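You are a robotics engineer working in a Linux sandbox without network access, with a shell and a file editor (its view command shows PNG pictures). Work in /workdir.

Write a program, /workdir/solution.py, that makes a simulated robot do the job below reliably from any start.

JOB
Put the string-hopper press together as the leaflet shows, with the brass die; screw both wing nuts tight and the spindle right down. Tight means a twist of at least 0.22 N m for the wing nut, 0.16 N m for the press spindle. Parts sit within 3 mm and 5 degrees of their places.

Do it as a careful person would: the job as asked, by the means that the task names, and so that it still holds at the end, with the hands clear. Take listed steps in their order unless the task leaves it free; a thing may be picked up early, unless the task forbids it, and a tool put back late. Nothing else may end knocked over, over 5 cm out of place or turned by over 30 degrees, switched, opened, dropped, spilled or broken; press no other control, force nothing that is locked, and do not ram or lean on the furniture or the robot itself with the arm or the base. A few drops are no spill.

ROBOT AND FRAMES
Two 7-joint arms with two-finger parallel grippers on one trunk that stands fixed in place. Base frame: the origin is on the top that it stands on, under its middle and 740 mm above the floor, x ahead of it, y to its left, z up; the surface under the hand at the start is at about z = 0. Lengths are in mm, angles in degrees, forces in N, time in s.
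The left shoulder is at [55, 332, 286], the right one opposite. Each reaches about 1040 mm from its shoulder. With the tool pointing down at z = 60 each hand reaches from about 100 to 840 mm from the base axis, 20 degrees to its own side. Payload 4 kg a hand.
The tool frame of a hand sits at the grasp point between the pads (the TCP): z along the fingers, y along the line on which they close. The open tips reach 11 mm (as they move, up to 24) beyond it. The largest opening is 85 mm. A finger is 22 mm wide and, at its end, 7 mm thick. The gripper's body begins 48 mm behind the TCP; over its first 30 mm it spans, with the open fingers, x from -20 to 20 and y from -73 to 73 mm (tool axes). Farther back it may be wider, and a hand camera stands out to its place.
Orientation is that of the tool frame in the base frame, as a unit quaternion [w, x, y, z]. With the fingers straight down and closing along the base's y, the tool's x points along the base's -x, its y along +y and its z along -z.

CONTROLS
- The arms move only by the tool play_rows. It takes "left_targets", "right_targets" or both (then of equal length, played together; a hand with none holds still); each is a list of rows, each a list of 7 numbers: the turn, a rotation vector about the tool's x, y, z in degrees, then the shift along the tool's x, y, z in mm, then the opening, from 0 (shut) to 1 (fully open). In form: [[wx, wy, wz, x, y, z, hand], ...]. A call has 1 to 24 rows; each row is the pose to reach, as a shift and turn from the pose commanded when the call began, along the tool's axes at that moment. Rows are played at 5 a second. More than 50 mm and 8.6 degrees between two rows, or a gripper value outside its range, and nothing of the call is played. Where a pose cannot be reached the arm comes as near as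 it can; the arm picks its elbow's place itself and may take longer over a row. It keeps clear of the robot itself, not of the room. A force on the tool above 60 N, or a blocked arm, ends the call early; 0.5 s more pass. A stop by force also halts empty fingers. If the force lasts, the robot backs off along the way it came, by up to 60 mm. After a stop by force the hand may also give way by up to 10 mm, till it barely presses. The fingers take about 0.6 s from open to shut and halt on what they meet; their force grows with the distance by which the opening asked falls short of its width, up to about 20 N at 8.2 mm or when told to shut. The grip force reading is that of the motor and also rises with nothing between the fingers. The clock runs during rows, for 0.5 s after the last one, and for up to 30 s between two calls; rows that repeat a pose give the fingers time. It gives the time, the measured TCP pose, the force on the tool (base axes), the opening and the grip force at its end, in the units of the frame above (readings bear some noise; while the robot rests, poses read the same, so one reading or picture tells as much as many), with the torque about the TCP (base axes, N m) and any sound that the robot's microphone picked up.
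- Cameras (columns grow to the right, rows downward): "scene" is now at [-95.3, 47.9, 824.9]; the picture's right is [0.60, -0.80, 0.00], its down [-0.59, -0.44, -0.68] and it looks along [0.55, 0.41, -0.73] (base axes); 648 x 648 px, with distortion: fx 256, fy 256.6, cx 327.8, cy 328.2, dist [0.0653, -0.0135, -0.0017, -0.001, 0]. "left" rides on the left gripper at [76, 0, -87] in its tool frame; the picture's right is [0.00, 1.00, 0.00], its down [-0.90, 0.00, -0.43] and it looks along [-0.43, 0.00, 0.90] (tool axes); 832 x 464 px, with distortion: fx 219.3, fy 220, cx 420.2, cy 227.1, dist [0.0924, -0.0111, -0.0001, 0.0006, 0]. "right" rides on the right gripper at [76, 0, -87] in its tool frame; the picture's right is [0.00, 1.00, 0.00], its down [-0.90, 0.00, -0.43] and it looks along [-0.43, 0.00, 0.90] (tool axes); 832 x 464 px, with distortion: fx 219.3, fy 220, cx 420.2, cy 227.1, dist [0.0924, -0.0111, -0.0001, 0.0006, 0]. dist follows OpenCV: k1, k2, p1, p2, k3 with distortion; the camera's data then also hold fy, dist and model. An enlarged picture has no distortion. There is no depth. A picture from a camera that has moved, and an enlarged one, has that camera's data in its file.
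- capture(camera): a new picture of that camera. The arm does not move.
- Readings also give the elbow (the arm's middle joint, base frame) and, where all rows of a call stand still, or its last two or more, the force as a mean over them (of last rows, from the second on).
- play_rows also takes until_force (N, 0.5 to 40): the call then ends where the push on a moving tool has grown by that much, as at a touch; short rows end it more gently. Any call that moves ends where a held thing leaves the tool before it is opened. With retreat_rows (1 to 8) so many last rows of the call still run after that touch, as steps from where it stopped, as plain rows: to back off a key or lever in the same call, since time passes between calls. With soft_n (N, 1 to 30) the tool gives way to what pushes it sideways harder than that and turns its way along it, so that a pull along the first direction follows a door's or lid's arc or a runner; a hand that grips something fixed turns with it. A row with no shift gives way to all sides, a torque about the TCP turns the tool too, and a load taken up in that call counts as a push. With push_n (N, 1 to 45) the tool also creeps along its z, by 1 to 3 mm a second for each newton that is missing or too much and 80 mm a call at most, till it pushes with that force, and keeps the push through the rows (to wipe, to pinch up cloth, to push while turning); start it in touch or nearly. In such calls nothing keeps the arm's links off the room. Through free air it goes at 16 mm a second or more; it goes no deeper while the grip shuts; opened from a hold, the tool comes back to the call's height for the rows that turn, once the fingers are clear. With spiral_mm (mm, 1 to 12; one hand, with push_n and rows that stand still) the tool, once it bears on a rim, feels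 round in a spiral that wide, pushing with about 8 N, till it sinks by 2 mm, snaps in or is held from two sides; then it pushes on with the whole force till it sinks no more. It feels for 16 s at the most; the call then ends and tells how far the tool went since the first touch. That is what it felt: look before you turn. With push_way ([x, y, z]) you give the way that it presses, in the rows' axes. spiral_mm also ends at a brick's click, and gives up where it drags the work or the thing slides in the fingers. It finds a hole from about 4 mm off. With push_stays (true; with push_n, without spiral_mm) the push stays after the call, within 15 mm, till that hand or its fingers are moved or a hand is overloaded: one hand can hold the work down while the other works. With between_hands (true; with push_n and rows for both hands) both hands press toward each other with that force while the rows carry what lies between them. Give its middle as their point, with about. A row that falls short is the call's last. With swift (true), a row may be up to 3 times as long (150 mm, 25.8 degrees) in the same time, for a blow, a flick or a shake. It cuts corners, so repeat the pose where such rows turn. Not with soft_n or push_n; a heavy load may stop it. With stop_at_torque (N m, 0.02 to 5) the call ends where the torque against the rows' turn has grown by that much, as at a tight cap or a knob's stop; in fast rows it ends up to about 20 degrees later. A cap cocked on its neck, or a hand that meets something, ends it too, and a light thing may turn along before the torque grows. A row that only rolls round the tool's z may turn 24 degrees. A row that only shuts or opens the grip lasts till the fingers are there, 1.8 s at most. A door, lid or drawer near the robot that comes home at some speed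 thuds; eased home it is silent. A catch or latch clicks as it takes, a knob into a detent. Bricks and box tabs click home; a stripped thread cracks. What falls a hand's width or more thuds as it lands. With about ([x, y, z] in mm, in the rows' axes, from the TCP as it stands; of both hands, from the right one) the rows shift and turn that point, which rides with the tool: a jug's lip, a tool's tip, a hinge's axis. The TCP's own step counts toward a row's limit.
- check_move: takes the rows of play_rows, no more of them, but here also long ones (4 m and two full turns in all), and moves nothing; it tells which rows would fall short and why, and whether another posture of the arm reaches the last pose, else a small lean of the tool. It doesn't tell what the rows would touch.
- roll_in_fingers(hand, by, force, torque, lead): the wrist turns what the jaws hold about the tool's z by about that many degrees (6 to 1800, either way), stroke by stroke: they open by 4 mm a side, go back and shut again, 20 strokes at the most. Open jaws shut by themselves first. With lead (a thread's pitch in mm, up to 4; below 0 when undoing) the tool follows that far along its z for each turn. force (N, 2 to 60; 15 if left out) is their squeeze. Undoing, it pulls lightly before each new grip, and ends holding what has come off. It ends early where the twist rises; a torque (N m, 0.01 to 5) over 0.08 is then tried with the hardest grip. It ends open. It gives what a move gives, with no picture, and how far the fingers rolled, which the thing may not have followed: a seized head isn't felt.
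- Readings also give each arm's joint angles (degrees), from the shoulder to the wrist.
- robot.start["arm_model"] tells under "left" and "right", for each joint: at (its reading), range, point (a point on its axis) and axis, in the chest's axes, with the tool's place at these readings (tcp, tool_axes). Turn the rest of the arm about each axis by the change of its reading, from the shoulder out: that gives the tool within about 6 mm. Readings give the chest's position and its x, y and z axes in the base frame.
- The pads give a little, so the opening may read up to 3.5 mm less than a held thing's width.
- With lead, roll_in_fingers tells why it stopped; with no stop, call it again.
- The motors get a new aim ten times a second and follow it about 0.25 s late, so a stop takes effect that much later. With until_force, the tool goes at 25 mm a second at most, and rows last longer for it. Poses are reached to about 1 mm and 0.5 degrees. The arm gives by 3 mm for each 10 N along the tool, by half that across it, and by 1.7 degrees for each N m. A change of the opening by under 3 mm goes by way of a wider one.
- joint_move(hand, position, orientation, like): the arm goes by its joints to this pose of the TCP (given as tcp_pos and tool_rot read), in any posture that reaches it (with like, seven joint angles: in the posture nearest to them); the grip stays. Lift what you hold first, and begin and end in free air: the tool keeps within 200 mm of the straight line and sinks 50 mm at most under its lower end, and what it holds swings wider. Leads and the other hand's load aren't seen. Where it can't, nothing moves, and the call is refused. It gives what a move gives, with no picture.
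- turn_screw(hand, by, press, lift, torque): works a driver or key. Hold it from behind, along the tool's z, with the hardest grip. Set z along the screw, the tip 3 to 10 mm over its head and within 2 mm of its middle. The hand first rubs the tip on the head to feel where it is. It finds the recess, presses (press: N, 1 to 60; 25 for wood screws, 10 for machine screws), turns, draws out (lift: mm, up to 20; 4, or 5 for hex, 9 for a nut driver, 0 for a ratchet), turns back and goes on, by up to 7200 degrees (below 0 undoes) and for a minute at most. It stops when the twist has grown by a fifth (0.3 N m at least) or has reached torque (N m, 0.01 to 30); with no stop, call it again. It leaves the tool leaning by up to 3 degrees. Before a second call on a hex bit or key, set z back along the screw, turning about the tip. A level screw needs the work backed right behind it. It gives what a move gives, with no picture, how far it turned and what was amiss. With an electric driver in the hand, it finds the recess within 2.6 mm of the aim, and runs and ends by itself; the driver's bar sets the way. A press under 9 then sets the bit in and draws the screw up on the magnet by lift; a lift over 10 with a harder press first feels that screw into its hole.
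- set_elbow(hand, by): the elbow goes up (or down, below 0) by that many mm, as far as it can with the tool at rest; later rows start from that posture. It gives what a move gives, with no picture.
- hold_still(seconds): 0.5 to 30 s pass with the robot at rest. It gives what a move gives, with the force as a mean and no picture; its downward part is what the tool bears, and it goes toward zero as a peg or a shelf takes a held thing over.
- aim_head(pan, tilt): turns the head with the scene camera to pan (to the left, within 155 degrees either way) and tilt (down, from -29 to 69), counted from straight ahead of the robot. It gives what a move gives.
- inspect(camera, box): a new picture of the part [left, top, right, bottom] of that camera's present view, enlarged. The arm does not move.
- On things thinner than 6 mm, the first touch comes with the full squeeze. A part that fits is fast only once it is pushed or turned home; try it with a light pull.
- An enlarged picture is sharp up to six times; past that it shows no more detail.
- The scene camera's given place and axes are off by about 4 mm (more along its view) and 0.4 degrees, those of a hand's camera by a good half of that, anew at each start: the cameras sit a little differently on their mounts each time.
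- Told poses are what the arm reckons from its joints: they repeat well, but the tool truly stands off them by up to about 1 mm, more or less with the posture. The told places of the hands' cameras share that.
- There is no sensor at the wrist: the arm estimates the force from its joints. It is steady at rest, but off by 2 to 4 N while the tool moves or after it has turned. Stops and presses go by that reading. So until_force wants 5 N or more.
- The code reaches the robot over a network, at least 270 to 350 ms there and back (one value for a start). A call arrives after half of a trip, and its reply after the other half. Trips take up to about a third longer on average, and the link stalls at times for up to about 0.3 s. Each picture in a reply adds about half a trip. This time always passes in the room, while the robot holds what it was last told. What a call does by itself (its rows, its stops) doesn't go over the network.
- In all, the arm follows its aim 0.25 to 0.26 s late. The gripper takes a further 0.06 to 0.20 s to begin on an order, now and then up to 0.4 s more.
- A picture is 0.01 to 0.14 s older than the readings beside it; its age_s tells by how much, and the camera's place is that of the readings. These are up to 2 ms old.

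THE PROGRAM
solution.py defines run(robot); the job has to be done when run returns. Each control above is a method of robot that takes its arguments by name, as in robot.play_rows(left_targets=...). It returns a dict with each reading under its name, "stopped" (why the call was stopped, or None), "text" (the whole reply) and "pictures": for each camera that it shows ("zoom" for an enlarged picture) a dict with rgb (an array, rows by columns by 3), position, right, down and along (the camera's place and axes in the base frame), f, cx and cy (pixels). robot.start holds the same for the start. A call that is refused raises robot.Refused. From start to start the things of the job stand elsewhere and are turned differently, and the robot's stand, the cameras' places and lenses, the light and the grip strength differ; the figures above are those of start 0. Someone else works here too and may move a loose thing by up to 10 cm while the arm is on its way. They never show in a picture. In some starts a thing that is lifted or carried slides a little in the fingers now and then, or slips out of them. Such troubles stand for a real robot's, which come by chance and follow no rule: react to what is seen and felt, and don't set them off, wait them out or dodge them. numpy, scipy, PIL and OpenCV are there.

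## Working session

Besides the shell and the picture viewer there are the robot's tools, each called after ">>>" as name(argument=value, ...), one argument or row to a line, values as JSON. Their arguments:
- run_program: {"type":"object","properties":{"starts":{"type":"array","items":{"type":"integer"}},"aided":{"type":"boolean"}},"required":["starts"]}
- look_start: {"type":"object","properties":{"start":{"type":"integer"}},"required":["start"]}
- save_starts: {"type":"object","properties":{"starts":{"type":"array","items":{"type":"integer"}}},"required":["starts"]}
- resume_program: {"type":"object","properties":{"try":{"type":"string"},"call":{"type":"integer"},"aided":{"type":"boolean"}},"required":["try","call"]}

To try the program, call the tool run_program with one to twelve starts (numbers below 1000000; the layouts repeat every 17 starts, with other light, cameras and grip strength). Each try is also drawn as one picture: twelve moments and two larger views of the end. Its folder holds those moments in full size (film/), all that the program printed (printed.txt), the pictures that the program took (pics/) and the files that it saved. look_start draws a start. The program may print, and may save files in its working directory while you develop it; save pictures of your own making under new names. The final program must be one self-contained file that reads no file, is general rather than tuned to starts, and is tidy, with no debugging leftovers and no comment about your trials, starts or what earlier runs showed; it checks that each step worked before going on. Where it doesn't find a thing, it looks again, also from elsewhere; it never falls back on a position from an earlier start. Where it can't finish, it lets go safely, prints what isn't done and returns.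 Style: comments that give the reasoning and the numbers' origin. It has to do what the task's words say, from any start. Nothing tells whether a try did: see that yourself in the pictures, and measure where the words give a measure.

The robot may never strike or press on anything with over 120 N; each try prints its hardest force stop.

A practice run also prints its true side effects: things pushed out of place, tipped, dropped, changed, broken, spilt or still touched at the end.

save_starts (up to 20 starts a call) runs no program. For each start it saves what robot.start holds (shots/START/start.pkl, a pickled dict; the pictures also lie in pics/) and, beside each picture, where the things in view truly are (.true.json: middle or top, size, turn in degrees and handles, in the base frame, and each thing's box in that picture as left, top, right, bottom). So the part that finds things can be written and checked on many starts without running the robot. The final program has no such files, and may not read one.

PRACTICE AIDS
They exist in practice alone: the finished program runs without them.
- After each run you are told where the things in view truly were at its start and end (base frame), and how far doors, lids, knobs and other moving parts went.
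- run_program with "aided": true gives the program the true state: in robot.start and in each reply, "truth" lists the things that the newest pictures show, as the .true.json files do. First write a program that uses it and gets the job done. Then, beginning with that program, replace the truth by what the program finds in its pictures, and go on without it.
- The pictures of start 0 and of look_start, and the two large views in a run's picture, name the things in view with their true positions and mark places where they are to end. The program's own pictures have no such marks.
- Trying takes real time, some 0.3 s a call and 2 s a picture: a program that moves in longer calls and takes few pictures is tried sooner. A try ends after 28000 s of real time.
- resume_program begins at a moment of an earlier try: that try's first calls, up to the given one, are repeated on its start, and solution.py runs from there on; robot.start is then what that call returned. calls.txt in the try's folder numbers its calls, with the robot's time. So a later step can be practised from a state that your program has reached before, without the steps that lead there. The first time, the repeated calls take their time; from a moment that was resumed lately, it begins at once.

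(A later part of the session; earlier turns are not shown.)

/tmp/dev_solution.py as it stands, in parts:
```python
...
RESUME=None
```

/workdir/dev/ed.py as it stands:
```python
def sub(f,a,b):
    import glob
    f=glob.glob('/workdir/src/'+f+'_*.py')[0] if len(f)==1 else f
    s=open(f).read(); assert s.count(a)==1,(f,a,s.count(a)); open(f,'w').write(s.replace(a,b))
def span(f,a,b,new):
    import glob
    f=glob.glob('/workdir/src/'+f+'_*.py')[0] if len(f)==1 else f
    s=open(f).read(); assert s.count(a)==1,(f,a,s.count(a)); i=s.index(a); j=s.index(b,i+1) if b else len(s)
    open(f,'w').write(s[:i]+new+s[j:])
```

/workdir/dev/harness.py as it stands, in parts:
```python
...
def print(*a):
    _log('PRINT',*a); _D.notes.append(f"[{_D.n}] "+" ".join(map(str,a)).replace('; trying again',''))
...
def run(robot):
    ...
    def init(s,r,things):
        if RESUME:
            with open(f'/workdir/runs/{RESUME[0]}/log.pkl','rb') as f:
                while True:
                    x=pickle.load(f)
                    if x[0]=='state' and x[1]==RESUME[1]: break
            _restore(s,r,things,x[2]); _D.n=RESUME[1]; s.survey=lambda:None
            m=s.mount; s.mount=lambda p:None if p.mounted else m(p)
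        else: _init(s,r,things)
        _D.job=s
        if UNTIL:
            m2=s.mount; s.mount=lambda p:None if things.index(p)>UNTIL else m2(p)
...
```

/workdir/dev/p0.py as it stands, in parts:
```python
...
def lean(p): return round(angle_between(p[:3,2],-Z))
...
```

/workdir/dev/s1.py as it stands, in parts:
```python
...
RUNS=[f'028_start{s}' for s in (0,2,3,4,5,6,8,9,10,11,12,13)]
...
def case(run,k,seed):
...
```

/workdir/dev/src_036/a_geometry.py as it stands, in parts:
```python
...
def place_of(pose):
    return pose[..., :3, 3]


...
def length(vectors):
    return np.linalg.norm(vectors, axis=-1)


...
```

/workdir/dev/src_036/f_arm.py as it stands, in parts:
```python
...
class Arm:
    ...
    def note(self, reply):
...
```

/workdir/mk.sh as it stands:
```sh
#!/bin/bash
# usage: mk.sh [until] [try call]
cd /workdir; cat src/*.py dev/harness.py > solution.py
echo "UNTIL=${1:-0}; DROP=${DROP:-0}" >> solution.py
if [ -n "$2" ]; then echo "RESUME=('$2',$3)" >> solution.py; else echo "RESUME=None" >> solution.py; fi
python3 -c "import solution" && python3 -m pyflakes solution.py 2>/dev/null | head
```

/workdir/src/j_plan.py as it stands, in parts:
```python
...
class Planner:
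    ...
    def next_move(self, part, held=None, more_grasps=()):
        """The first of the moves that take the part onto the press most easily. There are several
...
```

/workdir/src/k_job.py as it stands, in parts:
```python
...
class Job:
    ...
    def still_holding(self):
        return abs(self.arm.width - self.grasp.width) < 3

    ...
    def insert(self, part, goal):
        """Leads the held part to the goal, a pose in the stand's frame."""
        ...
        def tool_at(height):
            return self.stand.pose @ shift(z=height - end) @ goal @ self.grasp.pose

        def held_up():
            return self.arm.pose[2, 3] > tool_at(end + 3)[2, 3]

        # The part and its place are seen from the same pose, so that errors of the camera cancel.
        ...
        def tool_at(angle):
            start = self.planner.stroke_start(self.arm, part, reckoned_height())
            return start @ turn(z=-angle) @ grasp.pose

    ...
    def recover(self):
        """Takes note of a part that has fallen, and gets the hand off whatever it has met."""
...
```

```bash
cd /workdir; python3 - <<'E'
import sys; sys.path.insert(0,'dev')
from ed import *
sub('k','''        def held_up():
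            return self.arm.pose[2, 3] > tool_at(end + 3)[2, 3]
''','''        def held_up():  # by more than the error of the heights, and with much of its way to go
            return self.arm.pose[2, 3] > tool_at(end + max(3, (part.entry - end) / 4))[2, 3]
''')
E
cat > /tmp/n2.py <<'E'
import sys; sys.argv=['x']; __name__='x'
exec(open('/workdir/dev/s1.py').read())
import cProfile
for run,seed in ((RUNS[0],1),(RUNS[0],2),(RUNS[1],1),(RUNS[1],2),(RUNS[2],4),(RUNS[3],5)):
    for CARRYING in (0,0.002):
        kind,part,arms,room,pl=case(run,5,seed); t=time.time()
        try: m=pl.next_move(part); s=f'{m.grasp.width:.1f} {m.grasp.cost} {lean(m.start)} {lean(m.goal)} {length(place_of(m.start)-place_of(m.goal)):.0f}'
        except Trouble: s='bad'
        print(run,seed,kind,CARRYING,s,round(time.time()-t,1),len(part.grasps),flush=True)
E
timeout 300 python3 /tmp/n2.py; ps aux | grep python | head
```

```text
028_start0 1 rest4plate 0 bad 107.4 153
028_start0 1 rest4plate 0.002 bad 109.0 153
028_start0 2 rest4 0 41.2 4 15 46 354 2.1 153
028_start0 2 rest4 0.002 41.2 4 15 46 352 7.4 153
028_start2 1 rest5 0 41.2 4 14 45 300 3.5 153
028_start2 1 rest5 0.002 41.2 4 14 45 226 10.0 153
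028_start2 2 rest0 0 19.0 0.0 15 15 303 2.1 153
028_start2 2 rest0 0.002 19.0 0.0 15 15 236 2.4 153
028_start3 4 rest0 0 19.0 1.0 15 15 247 2.1 153
028_start3 4 rest0 0.002 19.0 1.0 15 15 247 2.1 153
028_start4 5 rest3 0 41.2 4 44 46 9 4.9 153
028_start4 5 rest3 0.002 41.2 4 44 46 9 4.8 153
agent    11620  0.0  0.0   4320  2656 ?        S    09:25   0:00 grep python
```

```bash
cd /workdir; python3 - <<'E'
import sys; sys.path.insert(0,'dev')
from ed import *
sub('/workdir/dev/harness.py','''_D.n=RESUME[1]; s.survey=lambda:None
''','''_D.n=RESUME[1]; s.survey=lambda:(s.recover() if s.held and not s.still_holding() else None)
            for a in s.arms: a.note(r.start); a.aim=a.pose
''')
E
./mk.sh 0 036_start114 437
```

```text
(no output)
```

>>> resume_program(
  try="036_start114",
  call=448,
  aided=true,
)

```text
start 114: the program ran to its end; ended at 2258 s after 768 calls; force stops 0; side effects: none; picture: runs/039_start114/film.png
truly, at the start (base frame, mm): press stand middle [402.0, 511.0, 97.0], turned -47.0 degrees; brass die middle [213.0, 527.0, 8.0], turned 129.0 degrees; press barrel middle [471.0, 631.0, 28.0], turned 167.0 degrees; wooden piston middle [560.0, 694.0, 36.0], turned -98.0 degrees; press bridge middle [450.0, 326.0, 11.0], turned -130.0 degrees; wing nut middle [298.0, 412.0, 12.0], turned 136.0 degrees; wing nut middle [192.0, 453.0, 12.0], turned -72.0 degrees; press spindle middle [346.0, 208.0, 13.0], turned 61.0 degrees; leaflet middle [252.0, -122.0, 133.0], turned -136.0 degrees; spindle holder middle [318.0, 325.0, 26.0], turned -135.0 degrees; star die middle [626.0, 548.0, 8.0], turned 45.0 degrees; leaflet middle [672.0, 283.0, 133.0], turned -133.0 degrees; brown mailer tuck flap middle [166.0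, 4.0, 2.0], turned to -0.0 degrees (shut 90.0, open 0.0); brown mailer left lid wing middle [184.0, 137.0, 2.0], turned to 0.0 degrees (shut 90.0, open 0.0); brown mailer lid middle [108.0, 62.0, 2.0], turned to -0.0 degrees (shut 90.0, open 0.0); lotus knob middle [665.0, 714.0, 27.0], turned 45.0 degrees
truly, at the end (base frame, mm): press stand middle [401.0, 508.0, 97.0], turned -49.0 degrees; brass die middle [402.0, 508.0, 74.0], turned 59.0 degrees; press barrel middle [402.0, 508.0, 97.0], turned 126.0 degrees; wooden piston middle [402.0, 508.0, 105.0], turned 24.0 degrees; press bridge middle [402.0, 508.0, 180.0], turned -49.0 degrees; wing nut middle [449.0, 454.0, 197.0], turned 71.0 degrees; wing nut middle [354.0, 563.0, 197.0], turned -67.0 degrees; press spindle middle [402.0, 508.0, 188.0], turned -169.0 degrees; spindle holder middle [318.0, 325.0, 26.0], turned -135.0 degrees; leaflet middle [252.0, -122.0, 133.0], turned -136.0 degrees; star die middle [626.0, 548.0, 8.0], turned 45.0 degrees; leaflet middle [672.0, 283.0, 133.0], turned -133.0 degrees
truly, parts that move: brown mailer tuck flap turns from 90 (shut) to 0 (open) degrees: -0 at the start, -0 to -0 on the way, -0 at the end; brown mailer left lid wing turns from 90 (shut) to 0 (open) degrees: 0 at the start, 0 to 0 on the way, 0 at the end; brown mailer lid turns from 90 (shut) to 0 (open) degrees: -0 at the start, -0 to -0 on the way, -0 at the end; brown mailer left inner wall turns from 90 (shut) to 0 (open) degrees: 0 at the start, 0 to 0 on the way, 0 at the end; brown mailer left wall top turns from 90 (shut) to 0 (open) degrees: 0 at the start, 0 to 0 on the way, 0 at the end; brown mailer left front ear turns from 90 (shut) to 0 (open) degrees: -0 at the start, -0 to -0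 on the way, -0 at the end; brown mailer left back ear turns from 90 (shut) to 0 (open) degrees: 0 at the start, 0 to 0 on the way, 0 at the end; brown mailer left outer wall turns from 90 (shut) to 0 (open) degrees: -0 at the start, -0 to -0 on the way, -0 at the end
 the arm fell short of its pose | [624] bridge: the arm fell short of its pose | [628] bridge: the arm fell short of its pose | [632] bridge: the arm fell short of its pose | [636] bridge: the arm fell short of its pose | [640] bridge: the arm fell short of its pose | [644] bridge: the arm fell short of its pose | [648] bridge: the arm fell short of its pose | [652] bridge: the arm fell short of its pose | [656] bridge: the arm fell short of its pose | [660] bridge: the arm fell short of its pose | [664] bridge: the arm fell short of its pose | [773] wing nut: stopped in row 7 (left hand): the held thing left the tool; the commanded pose is now the measured one | [798] wing nut: it has shifted in the fingers | [805] wing nut: it has shifted in the fingers | [812] wing nut: it has shifted in the fingers | [1075] spindle: it is not where it was | [1205] The press is put together and tight. cpu 236 mem 161
```

```bash
cd /workdir; ls; cat lg.sh; cat mk.sh; wc -l src/*
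```

```text
dev
lay.py
lg.sh
mk.sh
pics
runs
shots
solution.py
src
start0
#!/bin/bash
# lg.sh run from to [all]
awk -v a=$2 -v b=$3 '$1>=a && $1<=b' /workdir/runs/$1/log.txt | { if [ -z "$4" ]; then grep -v ' \. \(play\|hold\)'; else cat; fi; } | grep -v 'measure_grasp None\|let_go $' | sed 's/  */ /g; s/\[ /[/g; s/ \]/]/g; s/ best .* m0/ m0/' | cut -c1-230
#!/bin/bash
# usage: mk.sh [until] [try call]
cd /workdir; cat src/*.py dev/harness.py > solution.py
echo "UNTIL=${1:-0}; DROP=${DROP:-0}" >> solution.py
if [ -n "$2" ]; then echo "RESUME=('$2',$3)" >> solution.py; else echo "RESUME=None" >> solution.py; fi
python3 -c "import solution" && python3 -m pyflakes solution.py 2>/dev/null | head
   90 src/a_geometry.py
  186 src/b_solids.py
   79 src/c_parts.py
  100 src/d_views.py
  217 src/e_finding.py
  197 src/f_arm.py
   51 src/g_camera.py
  120 src/h_things.py
  148 src/i_room.py
  195 src/j_plan.py
  450 src/k_job.py
 1833 total
```

```bash
cd /workdir; cat src/j_plan.py src/k_job.py
```

```text
# ---------------------------------------------------------------------------------------------
# Planning: which arm, which grasp, which way through the air.
# ---------------------------------------------------------------------------------------------

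HOVER, NEAR = 100.0, 45.0  # how far back from a grasp the hand stops to look
OVER_ENTRY = 25.0  # and how far above the press it holds a part to look
REGRASP = 5.0  # the cost of setting a part down to take it anew
CARRYING = 0.002  # that of each mm to or from the spot for this
CLOSE_SHAVE = 10.0  # that of a grasp with no air round the hand and half of the fingers' play
BLOCKED_VIEW = 8.0  # that of a pose on the press from which a nut would hide the part's place
SAME_AGAIN = 1.0  # that of each earlier try at a pose: what went wrong once may do so again

Move = namedtuple("Move", "arm grasp start goal to_press")  # start and goal: poses of the tool


def effort(arm, poses):
    """About 1 for a tool that leans by 30 degrees; infinite for a pose out of reach."""
    lean = np.degrees(np.arccos(np.clip(-poses[..., 2, 2], -1, 1)))
    one_finger_lower = np.abs(poses[..., 2, 1])
    return (np.maximum(arm.strain(poses), arm.strain(poses @ shift(z=-HOVER))) + arm.parked
            + np.where(lean < 95, lean / 40 + (lean / 60) ** 2, np.inf) + 4 * one_finger_lower)


def crampedness(pose, width, obstacles):
    """0 for a grasp with room to spare; infinite if the hand can't get there or away."""
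    pose = shift(z=1.5) @ pose  # the pads may end that near above what the part stands on

    def blocked(play, margin):
        fingers, rest = np.split(hand_room(width + play), [4])
        beside = max(margin, 0)  # the fingers get their margin at their sides only
        return any(
            lift_needed(shift(z=up) @ pose @ shift(z=-back), boxes, obstacles, air, back < HOVER)
            for back in (0, 15, 30, 50, 75, HOVER)
            for boxes, up, air in ((fingers, 2 * beside, beside), (rest, 0, margin)))

    if blocked(0, 0) or blocked(FINGER_PLAY, 0):
        return np.inf if blocked(FINGER_PLAY / 2, -2) else CLOSE_SHAVE
    return next((cost for margin, cost in ((8, 0), (5, 0.6), (2, 1.2))
                 if not blocked(FINGER_PLAY, margin)), 2)


def easiest_chain(costs):
    """The cheapest way from the first station to the last, as pairs of hold and station, and its
    cost. costs: for each hold, those of taking or leaving the part at each station."""
    from_hold = costs[:, -1]
    for _ in range(4):  # a nut on its head is set down three times, and once more if cornered
        from_station = REGRASP + (costs + from_hold[:, None]).min(0)
        from_station[[0, -1]] = np.inf, 0
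        from_hold = (costs + from_station).min(1)
    chain, station = [], 0
    while not chain or 0 < from_station[station] < np.inf:
        hold = (costs[:, station] + from_hold).argmin()
        chain += [(hold, station), (hold, station := (costs[hold] + from_station).argmin())]
    return chain, (costs[:, 0] + from_hold).min()


class Planner:
    def __init__(self, arms, room):
        self.arms, self.room, self.stand = arms, room, room.things[0]
        self.tried = []  # the poses to which the tool has been sent for the present part

    def stroke_start(self, arm, part, height):
        """A screw's pose from which half a turn keeps the wrist in the middle of its range."""
        axis = place_of(self.stand.pose @ part.seat)
        return shift(*axis + height * Z) @ turn(z=heading(axis - arm.shoulder) + 90)

    def screwing_arm(self, part):
        return min(self.arms, key=lambda arm: effort(
            arm, self.stroke_start(arm, part, 0) @ part.grasps[0].pose) + arm.parked)

    def obstacles(self, part):
        return np.vstack([self.room.obstacles(part), self.room.columns])

    def opening(self, part, pose, width):
        """How wide the fingers may be as they come to a grasp or leave it."""
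        tight = crampedness(pose, width, self.obstacles(part)) >= CLOSE_SHAVE
        return width + (FINGER_PLAY / 2 if tight else FINGER_PLAY)

    def view_is_blocked(self, part, grasp, pose):
        """Whether a nut is within 15 mm of the line of sight as the part hovers over the pose."""
        entry = apply(self.stand.pose @ part.seat, part.entry * Z)
        eye = apply(pose @ grasp.pose, HAND_CAMERA) + (entry[2] + OVER_ENTRY - pose[2, 3]) * Z
        nuts = [inverse(other.pose) for other in self.room.things
                if other.mounted and other.shape is NUT]
        return any(NUT.hides(apply(into, [entry]), apply(into, eye), 15)[0] for into in nuts)

    def stations(self, part, obstacles):
        """Where the part is, where it could be set down, and its place on the press; each with
        all the poses that come to the same."""
        spots = [spot for arm in self.arms for spot in self.room.free_spots(part, arm.shoulder)]
        ways = [pose @ BOTH_SIDES for rest in part.steady_rests for pose in HEADINGS @ rest]
        if not part.shape.period:
            ways[:len(HEADINGS)] = [part.rests[0] @ part.symmetries]
        taken, outline = KDTree(obstacles[:, :2]), spread_out(part.shape.points, 60)
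        on_table = [spot @ way for spot in spots for way in ways
                    if taken.query(apply(spot @ way[0], outline)[:, :2])[0].min() > 10]
        turns = HEADINGS if part.pitch else part.symmetries
        on_press = [self.stand.pose @ part.seat @ shift(z=height) @ turns
                    for height in sorted({part.loose, part.guided})]
        return [part.pose @ part.symmetries, *on_table, np.vstack(on_press)]

    def next_move(self, part, held=None, more_grasps=()):
        """The first of the moves that take the part onto the press most easily. There are several
        if it has to be set down and taken anew. held: the arm and the grasp that have it now."""
        holds = [held] if held else []
        holds += itertools.product(self.arms, [*part.grasps, *more_grasps])
        obstacles = self.obstacles(part)
        stations = self.stations(part, obstacles)
        poses, ends = np.vstack(stations), np.cumsum([0, *map(len, stations)])
        costs = np.array([self.rough_costs(part, *hold, poses, ends[-2]) for hold in holds])
        tested = np.zeros(costs.shape, int)
        if held:
            costs[:, :ends[1]], costs[0, 0], tested[0, 0] = np.inf, 0, 2
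        # The slow tests, for room and then by asking the robot, are made only on the best so far.
        while True:
            chain, total = easiest_chain(np.minimum.reduceat(costs, ends[:-1], axis=1))
            if total == np.inf and not held and not more_grasps:
                return self.next_move(part, more_grasps=makeshift_grasps(part))
            if total == np.inf:
                raise NoWay("the hands find no way to move it")
            links = [(hold, ends[k] + costs[hold, ends[k]:ends[k + 1]].argmin())
                     for hold, k in chain]
            link = min(links[-1:] + links, key=tested.__getitem__)
            arm, grasp = holds[link[0]]
            tool = poses[link[1]] @ grasp.pose
            if tested[link] == 2:
                arm, grasp = holds[links[0][0]]
                return Move(arm, grasp, *(poses[i] @ grasp.pose for _, i in links[:2]),
                            links[1][1] >= ends[-2])
            if tested[link] == 0:
                costs[link] += crampedness(tool, grasp.width, obstacles)
                costs[link] += SAME_AGAIN * sum(within(old, tool, 15, 20) for old in self.tried)
                if link[1] >= ends[-2] and self.view_is_blocked(part, grasp, poses[link[1]]):
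                    costs[link] += BLOCKED_VIEW
            elif arm.refuses(tool):
                costs[link] = np.inf
            tested[link] += 1

    @staticmethod
    def rough_costs(part, arm, grasp, poses, first_on_press):
        """The cost of holding the part like this in each pose, with only the table in the way."""
        tools = poses @ grasp.pose
        lowest = (tools[:, 2, :3] @ np.vstack(corners_of(hand_room(grasp.width))).T).min(1)
        costs = np.where(lowest + tools[:, 2, 3] < -3, np.inf, effort(arm, tools) + grasp.cost / 2)
        costs += CARRYING * length(place_of(poses) - place_of(part.pose))
        on_press = slice(first_on_press, None)
        if grasp.cost == MAKESHIFT:  # it is set down as nearly as can be the way that it lay
            level = poses[:, 2, :3] @ part.pose[2, :3]
            nearest = level[len(part.symmetries):first_on_press].max(initial=0)
            costs[level < nearest - 0.01] = np.inf
            costs[1:len(part.symmetries)] = costs[on_press] = np.inf
        elif part.shape is NUT:
            # A nut gets half a turn before it is let go, so the tool has to be on its axis and
            # the wrist wound back.
            wound_back = np.abs(arm.postures(tools[on_press])[:, 5] + 90) < 8
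            on_axis = any(within(way, grasp.pose, 5, 12) for way in HEADINGS @ part.grasps[0].pose)
            costs[on_press] += np.where(wound_back & on_axis, 0, np.inf)
        else:
            # A part let go early has to slide in by itself; a finger under it would tip it.
            early = poses[on_press, 2, 3] > poses[first_on_press, 2, 3] + 1
            costs[on_press] += np.where(early, 1.5 if abs(grasp.pose[2, 1]) < 0.5 else np.inf, 0)
        return costs

    def ways(self, arm, goal, held, grasp):
        """Lists of poses that lead up, across and down to the goal, the lowest and straightest
        first. What is held is carried low, in case it slips."""
        obstacles, bodies = self.room.obstacles(held), [(np.eye(4), hand_room(arm.width))]
        if held:
            bodies.append((inverse(grasp.pose), held.shape.box))

        def lift(pose, margin, floor=0):
            return max(max(lift_needed(pose @ frame, boxes, obstacles, margin),
                           floor - apply(pose @ frame, corners_of(boxes))[..., 2].min())
                       for frame, boxes in bodies)

        # Lower than the press's ring, the hand may have to back out from under something first.
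        backs = [shift(z=4) @ arm.pose @ shift(z=-back) for back in np.linspace(0, HOVER, 6)]
        free = (pose for pose in backs if lift(pose, -2) <= 0)
        start = next(free, arm.pose) if arm.pose[2, 3] < 90 else arm.pose
        straight = arm.between(start, goal)
        detours = [shift(*150 * way[:3, 0]) @ straight[len(straight) // 2] for way in HEADINGS[::4]]
        for floor, via in itertools.product((35 if held else 100, 160, 280), (None, *detours)):
            legs = [straight] if via is None else [arm.between(start, via), arm.between(via, goal)]
            poses = np.vstack(legs)
            out = poses[:, :2, 3] - arm.shoulder[:2]
            # This far from its column, the hand may turn freely even with the bridge in it.
            poses[:, :2, 3] += unit(out) * np.maximum(180 - length(out), 0)[:, None]
            poses[:, 2, 3] = min(start[2, 3], goal[2, 3])
            lifts = np.array([lift(pose, 18, floor) for pose in poses])  # over half a step of air
            rising, falling = np.maximum.accumulate(lifts), np.maximum.accumulate(lifts[::-1])[::-1]
            # Each height is reached a step early and kept a step longer, so that no corner is cut.
            poses[:, 2, 3] += np.minimum([*rising[1:], rising[-1]], [falling[0], *falling[:-1]])
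            yield [start, *poses, goal]


# ---------------------------------------------------------------------------------------------
# The job.
# ---------------------------------------------------------------------------------------------

SAFE_HEIGHT = 360.0  # of the TCP: as high as the hands start, and well above the leaflets
PARK_HEIGHT = 420.0
TOUCH = 6.0  # N; the force reading is off by up to 4
# N m. The torque reading drifts by up to 0.3 as the wrist turns, so less can't be felt, and that
# much comes on top of the 0.22 that the job asks. From about 1 on, the whole press would turn.
SNUG, TIGHT = 0.4, 0.6
SEEN_TOO_HIGH = 4.5  # pictures tell a height within 3 mm; a part caught on a rim is 6 or more up


class Job:
    def __init__(self, robot, things):
        self.robot, self.things, self.stand = robot, things, things[0]
        self.arms = [Arm(robot, "left"), Arm(robot, "right")]
        self.cameras = {arm: HandCamera(arm) for arm in self.arms}
        self.stand.pose = self.spot_stand()
        self.arms.sort(key=lambda arm: length(arm.shoulder - place_of(self.stand.pose)))
        self.room = Room(things, [arm.shoulder for arm in self.arms])
        self.planner = Planner(self.arms, self.room)
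        self.arm = self.arms[0]  # one arm works at a time, if it can the one nearer to the stand
        self.held = self.grasp = self.picked_at = None

    @property
    def camera(self):
        return self.cameras[self.arm]

    def park(self, arm):
        """The far arm is out of the way straight ahead; the near one turns to its outer side."""
        aside = 80 * np.sign(arm.shoulder[1]) if arm is self.arms[0] else 0
        arm.cross_over(arm.over(arm.shoulder + apply(turn(z=aside), X), PARK_HEIGHT))
        arm.parked = True

    def change_to(self, arm):
        """Parks the working arm and brings this one over the press."""
        if arm is not self.arm:
            self.fly(self.arm.over(place_of(self.arm.pose), SAFE_HEIGHT))
            self.park(self.arm)
            self.arm, arm.parked = arm, False
            for pose in self.viewpoints(self.stand, 150, SAFE_HEIGHT, 180):
                arm.cross_over(pose)
                self.camera.measure_mount()
                if self.camera.measured:
                    break

    # Looking.

    def spot_stand(self):
        """Roughly where the stand is, by its colour. An arm may hide it, so all three cameras
        look, and if need be again with the head and both arms turned to other sides."""
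        pictures, ahead = self.robot.start["pictures"], self.robot.start["head pan, tilt"][0]
        pose, score = None, 0.5  # reddish wood and the leaflet's drawings come up to that
        for pan in (None, *sorted((0, 45, -45, 90, -90), key=lambda pan: abs(pan - ahead))):
            if pan is not None:
                self.robot.aim_head(pan=pan, tilt=55)
                for arm in sorted(self.arms, key=lambda arm: -pan * arm.shoulder[1]):  # outer first
                    arm.cross_over(arm.over(arm.shoulder + 330 * turn(z=pan)[:3, 0], PARK_HEIGHT))
                pictures = {name: self.robot.capture(camera=name)["pictures"][name]
                            for name in ("scene", "left", "right")}
            views = [camera.view_of(pictures[arm.side]) for arm, camera in self.cameras.items()]
            for view in (View(pictures["scene"], told_camera(pictures["scene"])), *views):
                poses, scores = guesses(STAND, np.eye(4), view, (0, 0), 1000)
                if len(scores) and scores[0] > score:
                    pose, score = poses[0], scores[0]
            if score > 0.65:  # in plain view it scores about 0.8
< truncated lines 263-345 >
...s = (apply(poses[i], coloured_middle(shape))
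                  for i in distinct(shape, poses, shape.radius))
        points = (p for p in points if not self.room.screens(view.eye, p, min(shape.radius, 40)))
        return any(self.recognise(thing, point) for point in itertools.islice(points, patches))

    def look_at(self, thing):
        """Whether the thing is about where it is taken to be, or has sunk from there into place."""
        self.arm.settle()
        poses, seat = [thing.pose], self.stand.pose @ thing.seat
        if thing is not self.stand and length((place_of(thing.pose) - place_of(seat))[:2]) < 25:
            poses += [seat @ shift(z=height) @ turned for height in sorted({0, thing.loose})
                      for turned in HEADINGS[:12 if thing.pitch else 1]]
        thing.found = self.recognise(thing, apply(poses[-1], coloured_middle(thing.shape)), poses)
        return thing.found

    def search(self, thing, misses):
        """Looks for a thing from here, from round its last place, from round the stand, and then
        with the other hand's camera. Since a view may mislead, each miss starts from a new one."""
        known, arms = thing.pose is not None, sorted(self.arms, key=lambda arm: arm.parked)
        for arm in arms[:1] if self.held else arms:
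            self.change_to(arm)
            poses = [*self.viewpoints(self.stand, 280, 300, 0),
                     *self.viewpoints(self.stand, 200, SAFE_HEIGHT)]
            if known:
                poses[:0] = None, *self.viewpoints(thing, 130, 250 + thing.pose[2, 3] / 2, 180)
            first = max(misses - 1, 0) % len(poses)
            for pose in poses[first:] + poses[:first]:
                with suppress(NoWay):
                    if pose is not None:
                        self.fly(pose)
                        self.arm.grip(0 if self.held else FULLY_OPEN)
                    if (known and self.look_at(thing)) or self.scan(thing, self.camera.wide()):
                        return
        raise Lost(f"the {thing.name} is nowhere to be seen")

    def measure_stand(self, point, radius):
        """Puts the stand's pose right, most exactly at this point of it, by a look at so many mm
        round that point."""
        shape, others = self.room.shape_and_others(self.stand)
        if self.held:
            others.append((self.held.shape, self.arm.pose @ inverse(self.grasp.pose)))
        middle = apply(self.stand.pose, point)
        # It stands upright, but seems to lean by as much as the camera's told axes are off.
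        fit = refitted(shape, self.stand.pose, self.camera.close_up(middle, radius),
                       [0.8, 0.8, 0.5, 0.3, 0.3, 0.4], [4, 4, 0.5, 0.3, 0.3, 3],
                       others, shift(*middle))
        if fit.match < self.stand.least_match:
            self.stand.found = False
            raise Trouble("the stand is not where it was")
        upright = turn(z=heading(fit.pose[:, 0]))
        self.room.place(self.stand, shift(*apply(fit.pose, point)) @ upright @ shift(*-point))

    def measure_grasp(self):
        """Finds how the held part sits between the fingers, where it may have slid and swung."""
        shape, pose = self.held.shape, self.arm.pose @ inverse(self.grasp.pose)
        view = self.camera.close_up(apply(pose, shape.points), 5)
        pads = self.arm.pose @ shift(z=tips_ahead(self.grasp.width) - 7)
        fit = refitted(shape, pose, view, [0.4, 0.3, 0.4, 0.7, 1, 0.7], [3, 0.5, 3, 2, 10, 2],
                       frame=pads)
        if fit.match < self.held.least_match - 0.1 and fit.seen > 0.4:
            raise Trouble("it has shifted in the fingers")
        self.grasp = self.grasp._replace(pose=inverse(fit.pose) @ self.arm.pose)

    def height_on_press(self, part):
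        """How far above its seat the part is seen to stand; infinite if beside it or askew."""
        pose = inverse(self.stand.pose @ part.seat) @ part.pose
        slack = 15 if part.turned else 5  # mm and degrees; what is on its thread can only seem off
        aside, askew = length(apply(pose, part.shape.middle)[:2]), angle_between(pose[:3, 2], Z)
        return pose[2, 3] if max(aside, askew, -pose[2, 3]) < slack else np.inf

    # Handling.

    def fly(self, goal):
        """Takes the hand through the air to the goal."""
        self.arm.raise_elbow()
        for way in self.planner.ways(self.arm, goal, self.held, self.grasp):
            if self.arm.can_follow(way):
                return self.arm.travel(way, mm=30 if self.held else 40)
        raise NoWay("the arm finds no way there")

    def fly_before(self, pose, stop):
        """Flies to a stop before a planned pose, which is not planned again if there is no way."""
        try:
            self.fly(stop)
        except NoWay:
            self.arm.refused.append(pose)
            raise
        self.planner.tried.append(pose)

    def pick(self, part, grasp, pose):
        """Comes to the pose in two steps, each after a new look, and closes the fingers."""
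        self.fly_before(pose, pose @ shift(z=-HOVER))
        for back, how in ((NEAR, {"mm": 20}), (0, {"mm": 5, "until_force": 2 * TOUCH})):
            # The same grasp comes every 15 degrees round a round part, so one is within 7.5.
            same = self.look_at(part) and [new for new in part.pose @ part.symmetries @ grasp.pose
                                           if within(new, pose, 8, 7.6)]
            if not same:
                raise Trouble("it is not where it was")
            pose = same[0]
            self.arm.go([pose @ shift(z=-back - NEAR), pose @ shift(z=-back)],
                        opening=self.planner.opening(part, pose, grasp.width), **how)
        self.arm.grip(0)
        self.held, self.grasp = part, grasp._replace(pose=inverse(part.pose) @ self.arm.pose)
        part.found, self.picked_at = False, pose
        if grasp.cost == MAKESHIFT and self.arm.width > 3.5:  # a wing, the thinnest spot, has 3.9
            self.grasp = self.grasp._replace(width=self.arm.width)
        if not self.still_holding():
            self.let_go()
            raise Trouble("the fingers did not close on it")

    def still_holding(self):
        return abs(self.arm.width - self.grasp.width) < 3

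    def let_go(self):
        part, self.held = self.held, None
        part.pose = self.arm.pose @ inverse(self.grasp.pose)
        width = max(self.grasp.width, self.arm.width)
        self.arm.grip(self.planner.opening(part, self.arm.pose, width))
        self.arm.go([self.arm.pose @ shift(z=-NEAR)], mm=15)

    def lower(self, pose):
        """Goes down toward the pose until the held part touches."""
        stopped = self.arm.move([pose], mm=2.5, until_force=TOUCH)
        if not self.still_holding():
            raise Trouble(stopped or "it slipped out")

    def put(self, part):
        """Takes the held part to the press, or to the table if this grasp doesn't get it there."""
        move = self.planner.next_move(part, (self.arm, self.grasp))
        if move.to_press:
            self.insert(part, inverse(self.stand.pose) @ move.goal @ inverse(self.grasp.pose))
        else:
            self.set_down(move.goal)

    def set_down(self, pose):
        self.fly_before(pose, shift(z=20) @ pose)
        self.lower(shift(z=-6) @ pose)
        self.let_go()

    def insert(self, part, goal):
        """Leads the held part to the goal, a pose in the stand's frame."""
        end = goal[2, 3] - part.seat[2, 3]

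        def tool_at(height):
            return self.stand.pose @ shift(z=height - end) @ goal @ self.grasp.pose

        def held_up():  # by more than the error of the heights, and with much of its way to go
            return self.arm.pose[2, 3] > tool_at(end + max(3, (part.entry - end) / 4))[2, 3]

        # The part and its place are seen from the same pose, so that errors of the camera cancel.
        self.fly_before(tool_at(end), tool_at(part.entry + OVER_ENTRY))
        self.arm.settle()
        self.measure_grasp()
        self.measure_stand(apply(part.seat, part.entry * Z), part.shape.radius + 25)
        self.arm.go_exactly(tool_at(part.entry + 4))
        self.lower(tool_at(end if end > part.loose + 1 else end - 4))
        if held_up() and part.shape is not NUT:  # a nut hardly sinks onto its stud
            self.arm.feel_down()
        if held_up():
            raise Trouble("it met something on its way in")
        if part.shape is NUT:
            self.start_thread(part)
        self.let_go()

    # Screwing.

    def stroke(self, part, grasp, angle, torque=SNUG, degrees=8):
        """Turns the part in the fingers clockwise and follows its thread down. Returns how far,
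        and whether the torque was reached."""
        start = self.arm.aim
        axis = place_of(start @ inverse(grasp.pose))
        poses = [turned_about(axis, shift(z=-part.pitch * a / 360) @ turn(z=-a), start)
                 for a in np.linspace(0, angle, 2 + int(angle / degrees))[1:]]
        stopped = self.arm.move(poses, degrees=degrees, stop_at_torque=torque)
        if stopped and "torque" not in stopped:
            raise Trouble(stopped)
        return (heading(start[:, 0]) - heading(self.arm.pose[:, 0]) + 90) % 360 - 90, bool(stopped)

    def start_thread(self, nut):
        """Gives the held nut half a turn and tries with a light pull whether it has caught."""
        turned, _ = self.stroke(nut, self.grasp, 180)
        if not self.arm.move([shift(z=6) @ self.arm.aim], mm=1, until_force=TOUCH):
            raise Trouble("its thread did not catch")
        nut.turned = turned

    def screw_down(self, part):
        """Turns a part that stands on its thread, half a turn to each grip, until it is tight."""
        grasp, opening, clear = part.grasps[0], 54.0, shift(z=24)  # free of wings and of the handle

        def reckoned_height():
            return max(0, part.loose - part.pitch * part.turned / 360)

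        def seen_height():
            self.arm.settle()
            self.measure_stand(apply(part.seat, part.entry * Z), 70)
            return self.height_on_press(part) if self.look_at(part) else np.inf

        def tool_at(angle):
            start = self.planner.stroke_start(self.arm, part, reckoned_height())
            return start @ turn(z=-angle) @ grasp.pose

        at, snug = 180, False
        self.change_to(self.planner.screwing_arm(part))
        self.fly(shift(z=NEAR) @ tool_at(at))
        self.arm.grip(opening)
        if seen_height() > part.loose + SEEN_TOO_HIGH:
            raise Trouble("it does not stand on its thread")
        angle = heading(tool_at(0)[:, 0]) - heading(part.pose[:, 0])
        for _ in range(50):  # it takes about 13 full strokes
            back = 45 if snug else 12
            angle = (angle + back) % 180 - back  # the part is the same after half a turn
            self.arm.go([*(clear @ tool_at(a) for a in np.linspace(at, angle, 3)), tool_at(angle)],
                        mm=15, degrees=12)
            self.arm.grip(0)
            if self.arm.width < grasp.width - 3:
                raise Trouble("the fingers did not close on it")
            # The fresh grip after a stroke that ended snug tries, slowly, for the full torque.
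            turned, stopped = (self.stroke(part, grasp, 50, TIGHT, 3) if snug
                               else self.stroke(part, grasp, max(180 - angle, 30)))
            at = angle = angle + turned
            part.turned += turned
            self.arm.grip(opening)
            if snug and stopped:
                break
            snug = stopped
        else:
            raise Lost(f"the {part.name} does not get tight")
        self.arm.go([shift(z=NEAR) @ self.arm.pose], mm=15)
        part.pose = tool_at(angle) @ inverse(grasp.pose) @ shift(z=-reckoned_height())
        # It is down if it has had the turns that this takes, or else is seen to be.
        if reckoned_height() > 2 and seen_height() > 2.5:
            raise Trouble("it is stuck before it is down")

    # The whole.

    def mount(self, part):
        """Does what is next for the part as things stand, over and over, until it is in place."""
        misses, self.planner.tried = 0, []
        for _ in range(30):  # two rounds if all goes well, up to six more for each fall
            try:
                for thing in (self.stand, part):
                    if not thing.found and thing is not self.held:
                        self.search(thing, misses)
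                if not self.held and self.height_on_press(part) < part.loose + SEEN_TOO_HIGH:
                    if part.pitch:
                        self.screw_down(part)
                    part.mounted, part.seat = True, inverse(self.stand.pose) @ part.pose
                    return
                if not self.held:
                    move = self.planner.next_move(part)
                    if move.arm.parked:
                        self.change_to(move.arm)
                        continue
                    self.pick(part, move.grasp, move.start)
                    misses = 0
                if misses < 3:
                    self.put(part)
                else:
                    self.set_down(self.picked_at)
            except (Trouble, self.robot.Refused) as trouble:
                print(f"{part.name}: {trouble}; trying again")
                misses, part.found = misses + 1, False
                if not isinstance(trouble, NoWay):
                    self.recover()
        raise Lost(f"the {part.name} would not go into its place")

    def recover(self):
        """Takes note of a part that has fallen, and gets the hand off whatever it has met."""
        self.arm.settle()
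        if self.held and not self.still_holding():
            x, y, _ = place_of(self.arm.pose)
            self.held.pose, self.held = shift(x, y) @ self.held.rests[0], None
        if not self.held and self.arm.opening == 0:
            self.arm.grip(self.arm.width + FINGER_PLAY)
        away = shift(z=15) @ self.arm.pose if self.held else self.arm.pose @ shift(z=-30)
        with suppress(Trouble):
            self.arm.go([away], mm=10)

    def finish(self):
        """Leaves nothing in the hand, and the hand clear of everything."""
        if self.held:
            self.set_down(self.picked_at)
        self.fly(self.arm.over(place_of(self.arm.pose), SAFE_HEIGHT))


def run(robot):
    things, job = things_in_order(), None
    try:
        job = Job(robot, things)
        job.survey()
        for part in things[1:]:
            job.mount(part)
    except (Trouble, Lost, robot.Refused) as reason:
        print(f"Stopped: {reason}")
    try:
        if job:
            job.finish()
    except (Trouble, robot.Refused) as reason:
        print(f"The hand could not be taken clear: {reason}")
    undone = [part.name for part in things[1:] if not part.mounted]
    print("Not done: " + ", ".join(undone) if undone else "The press is put together and tight.")
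```

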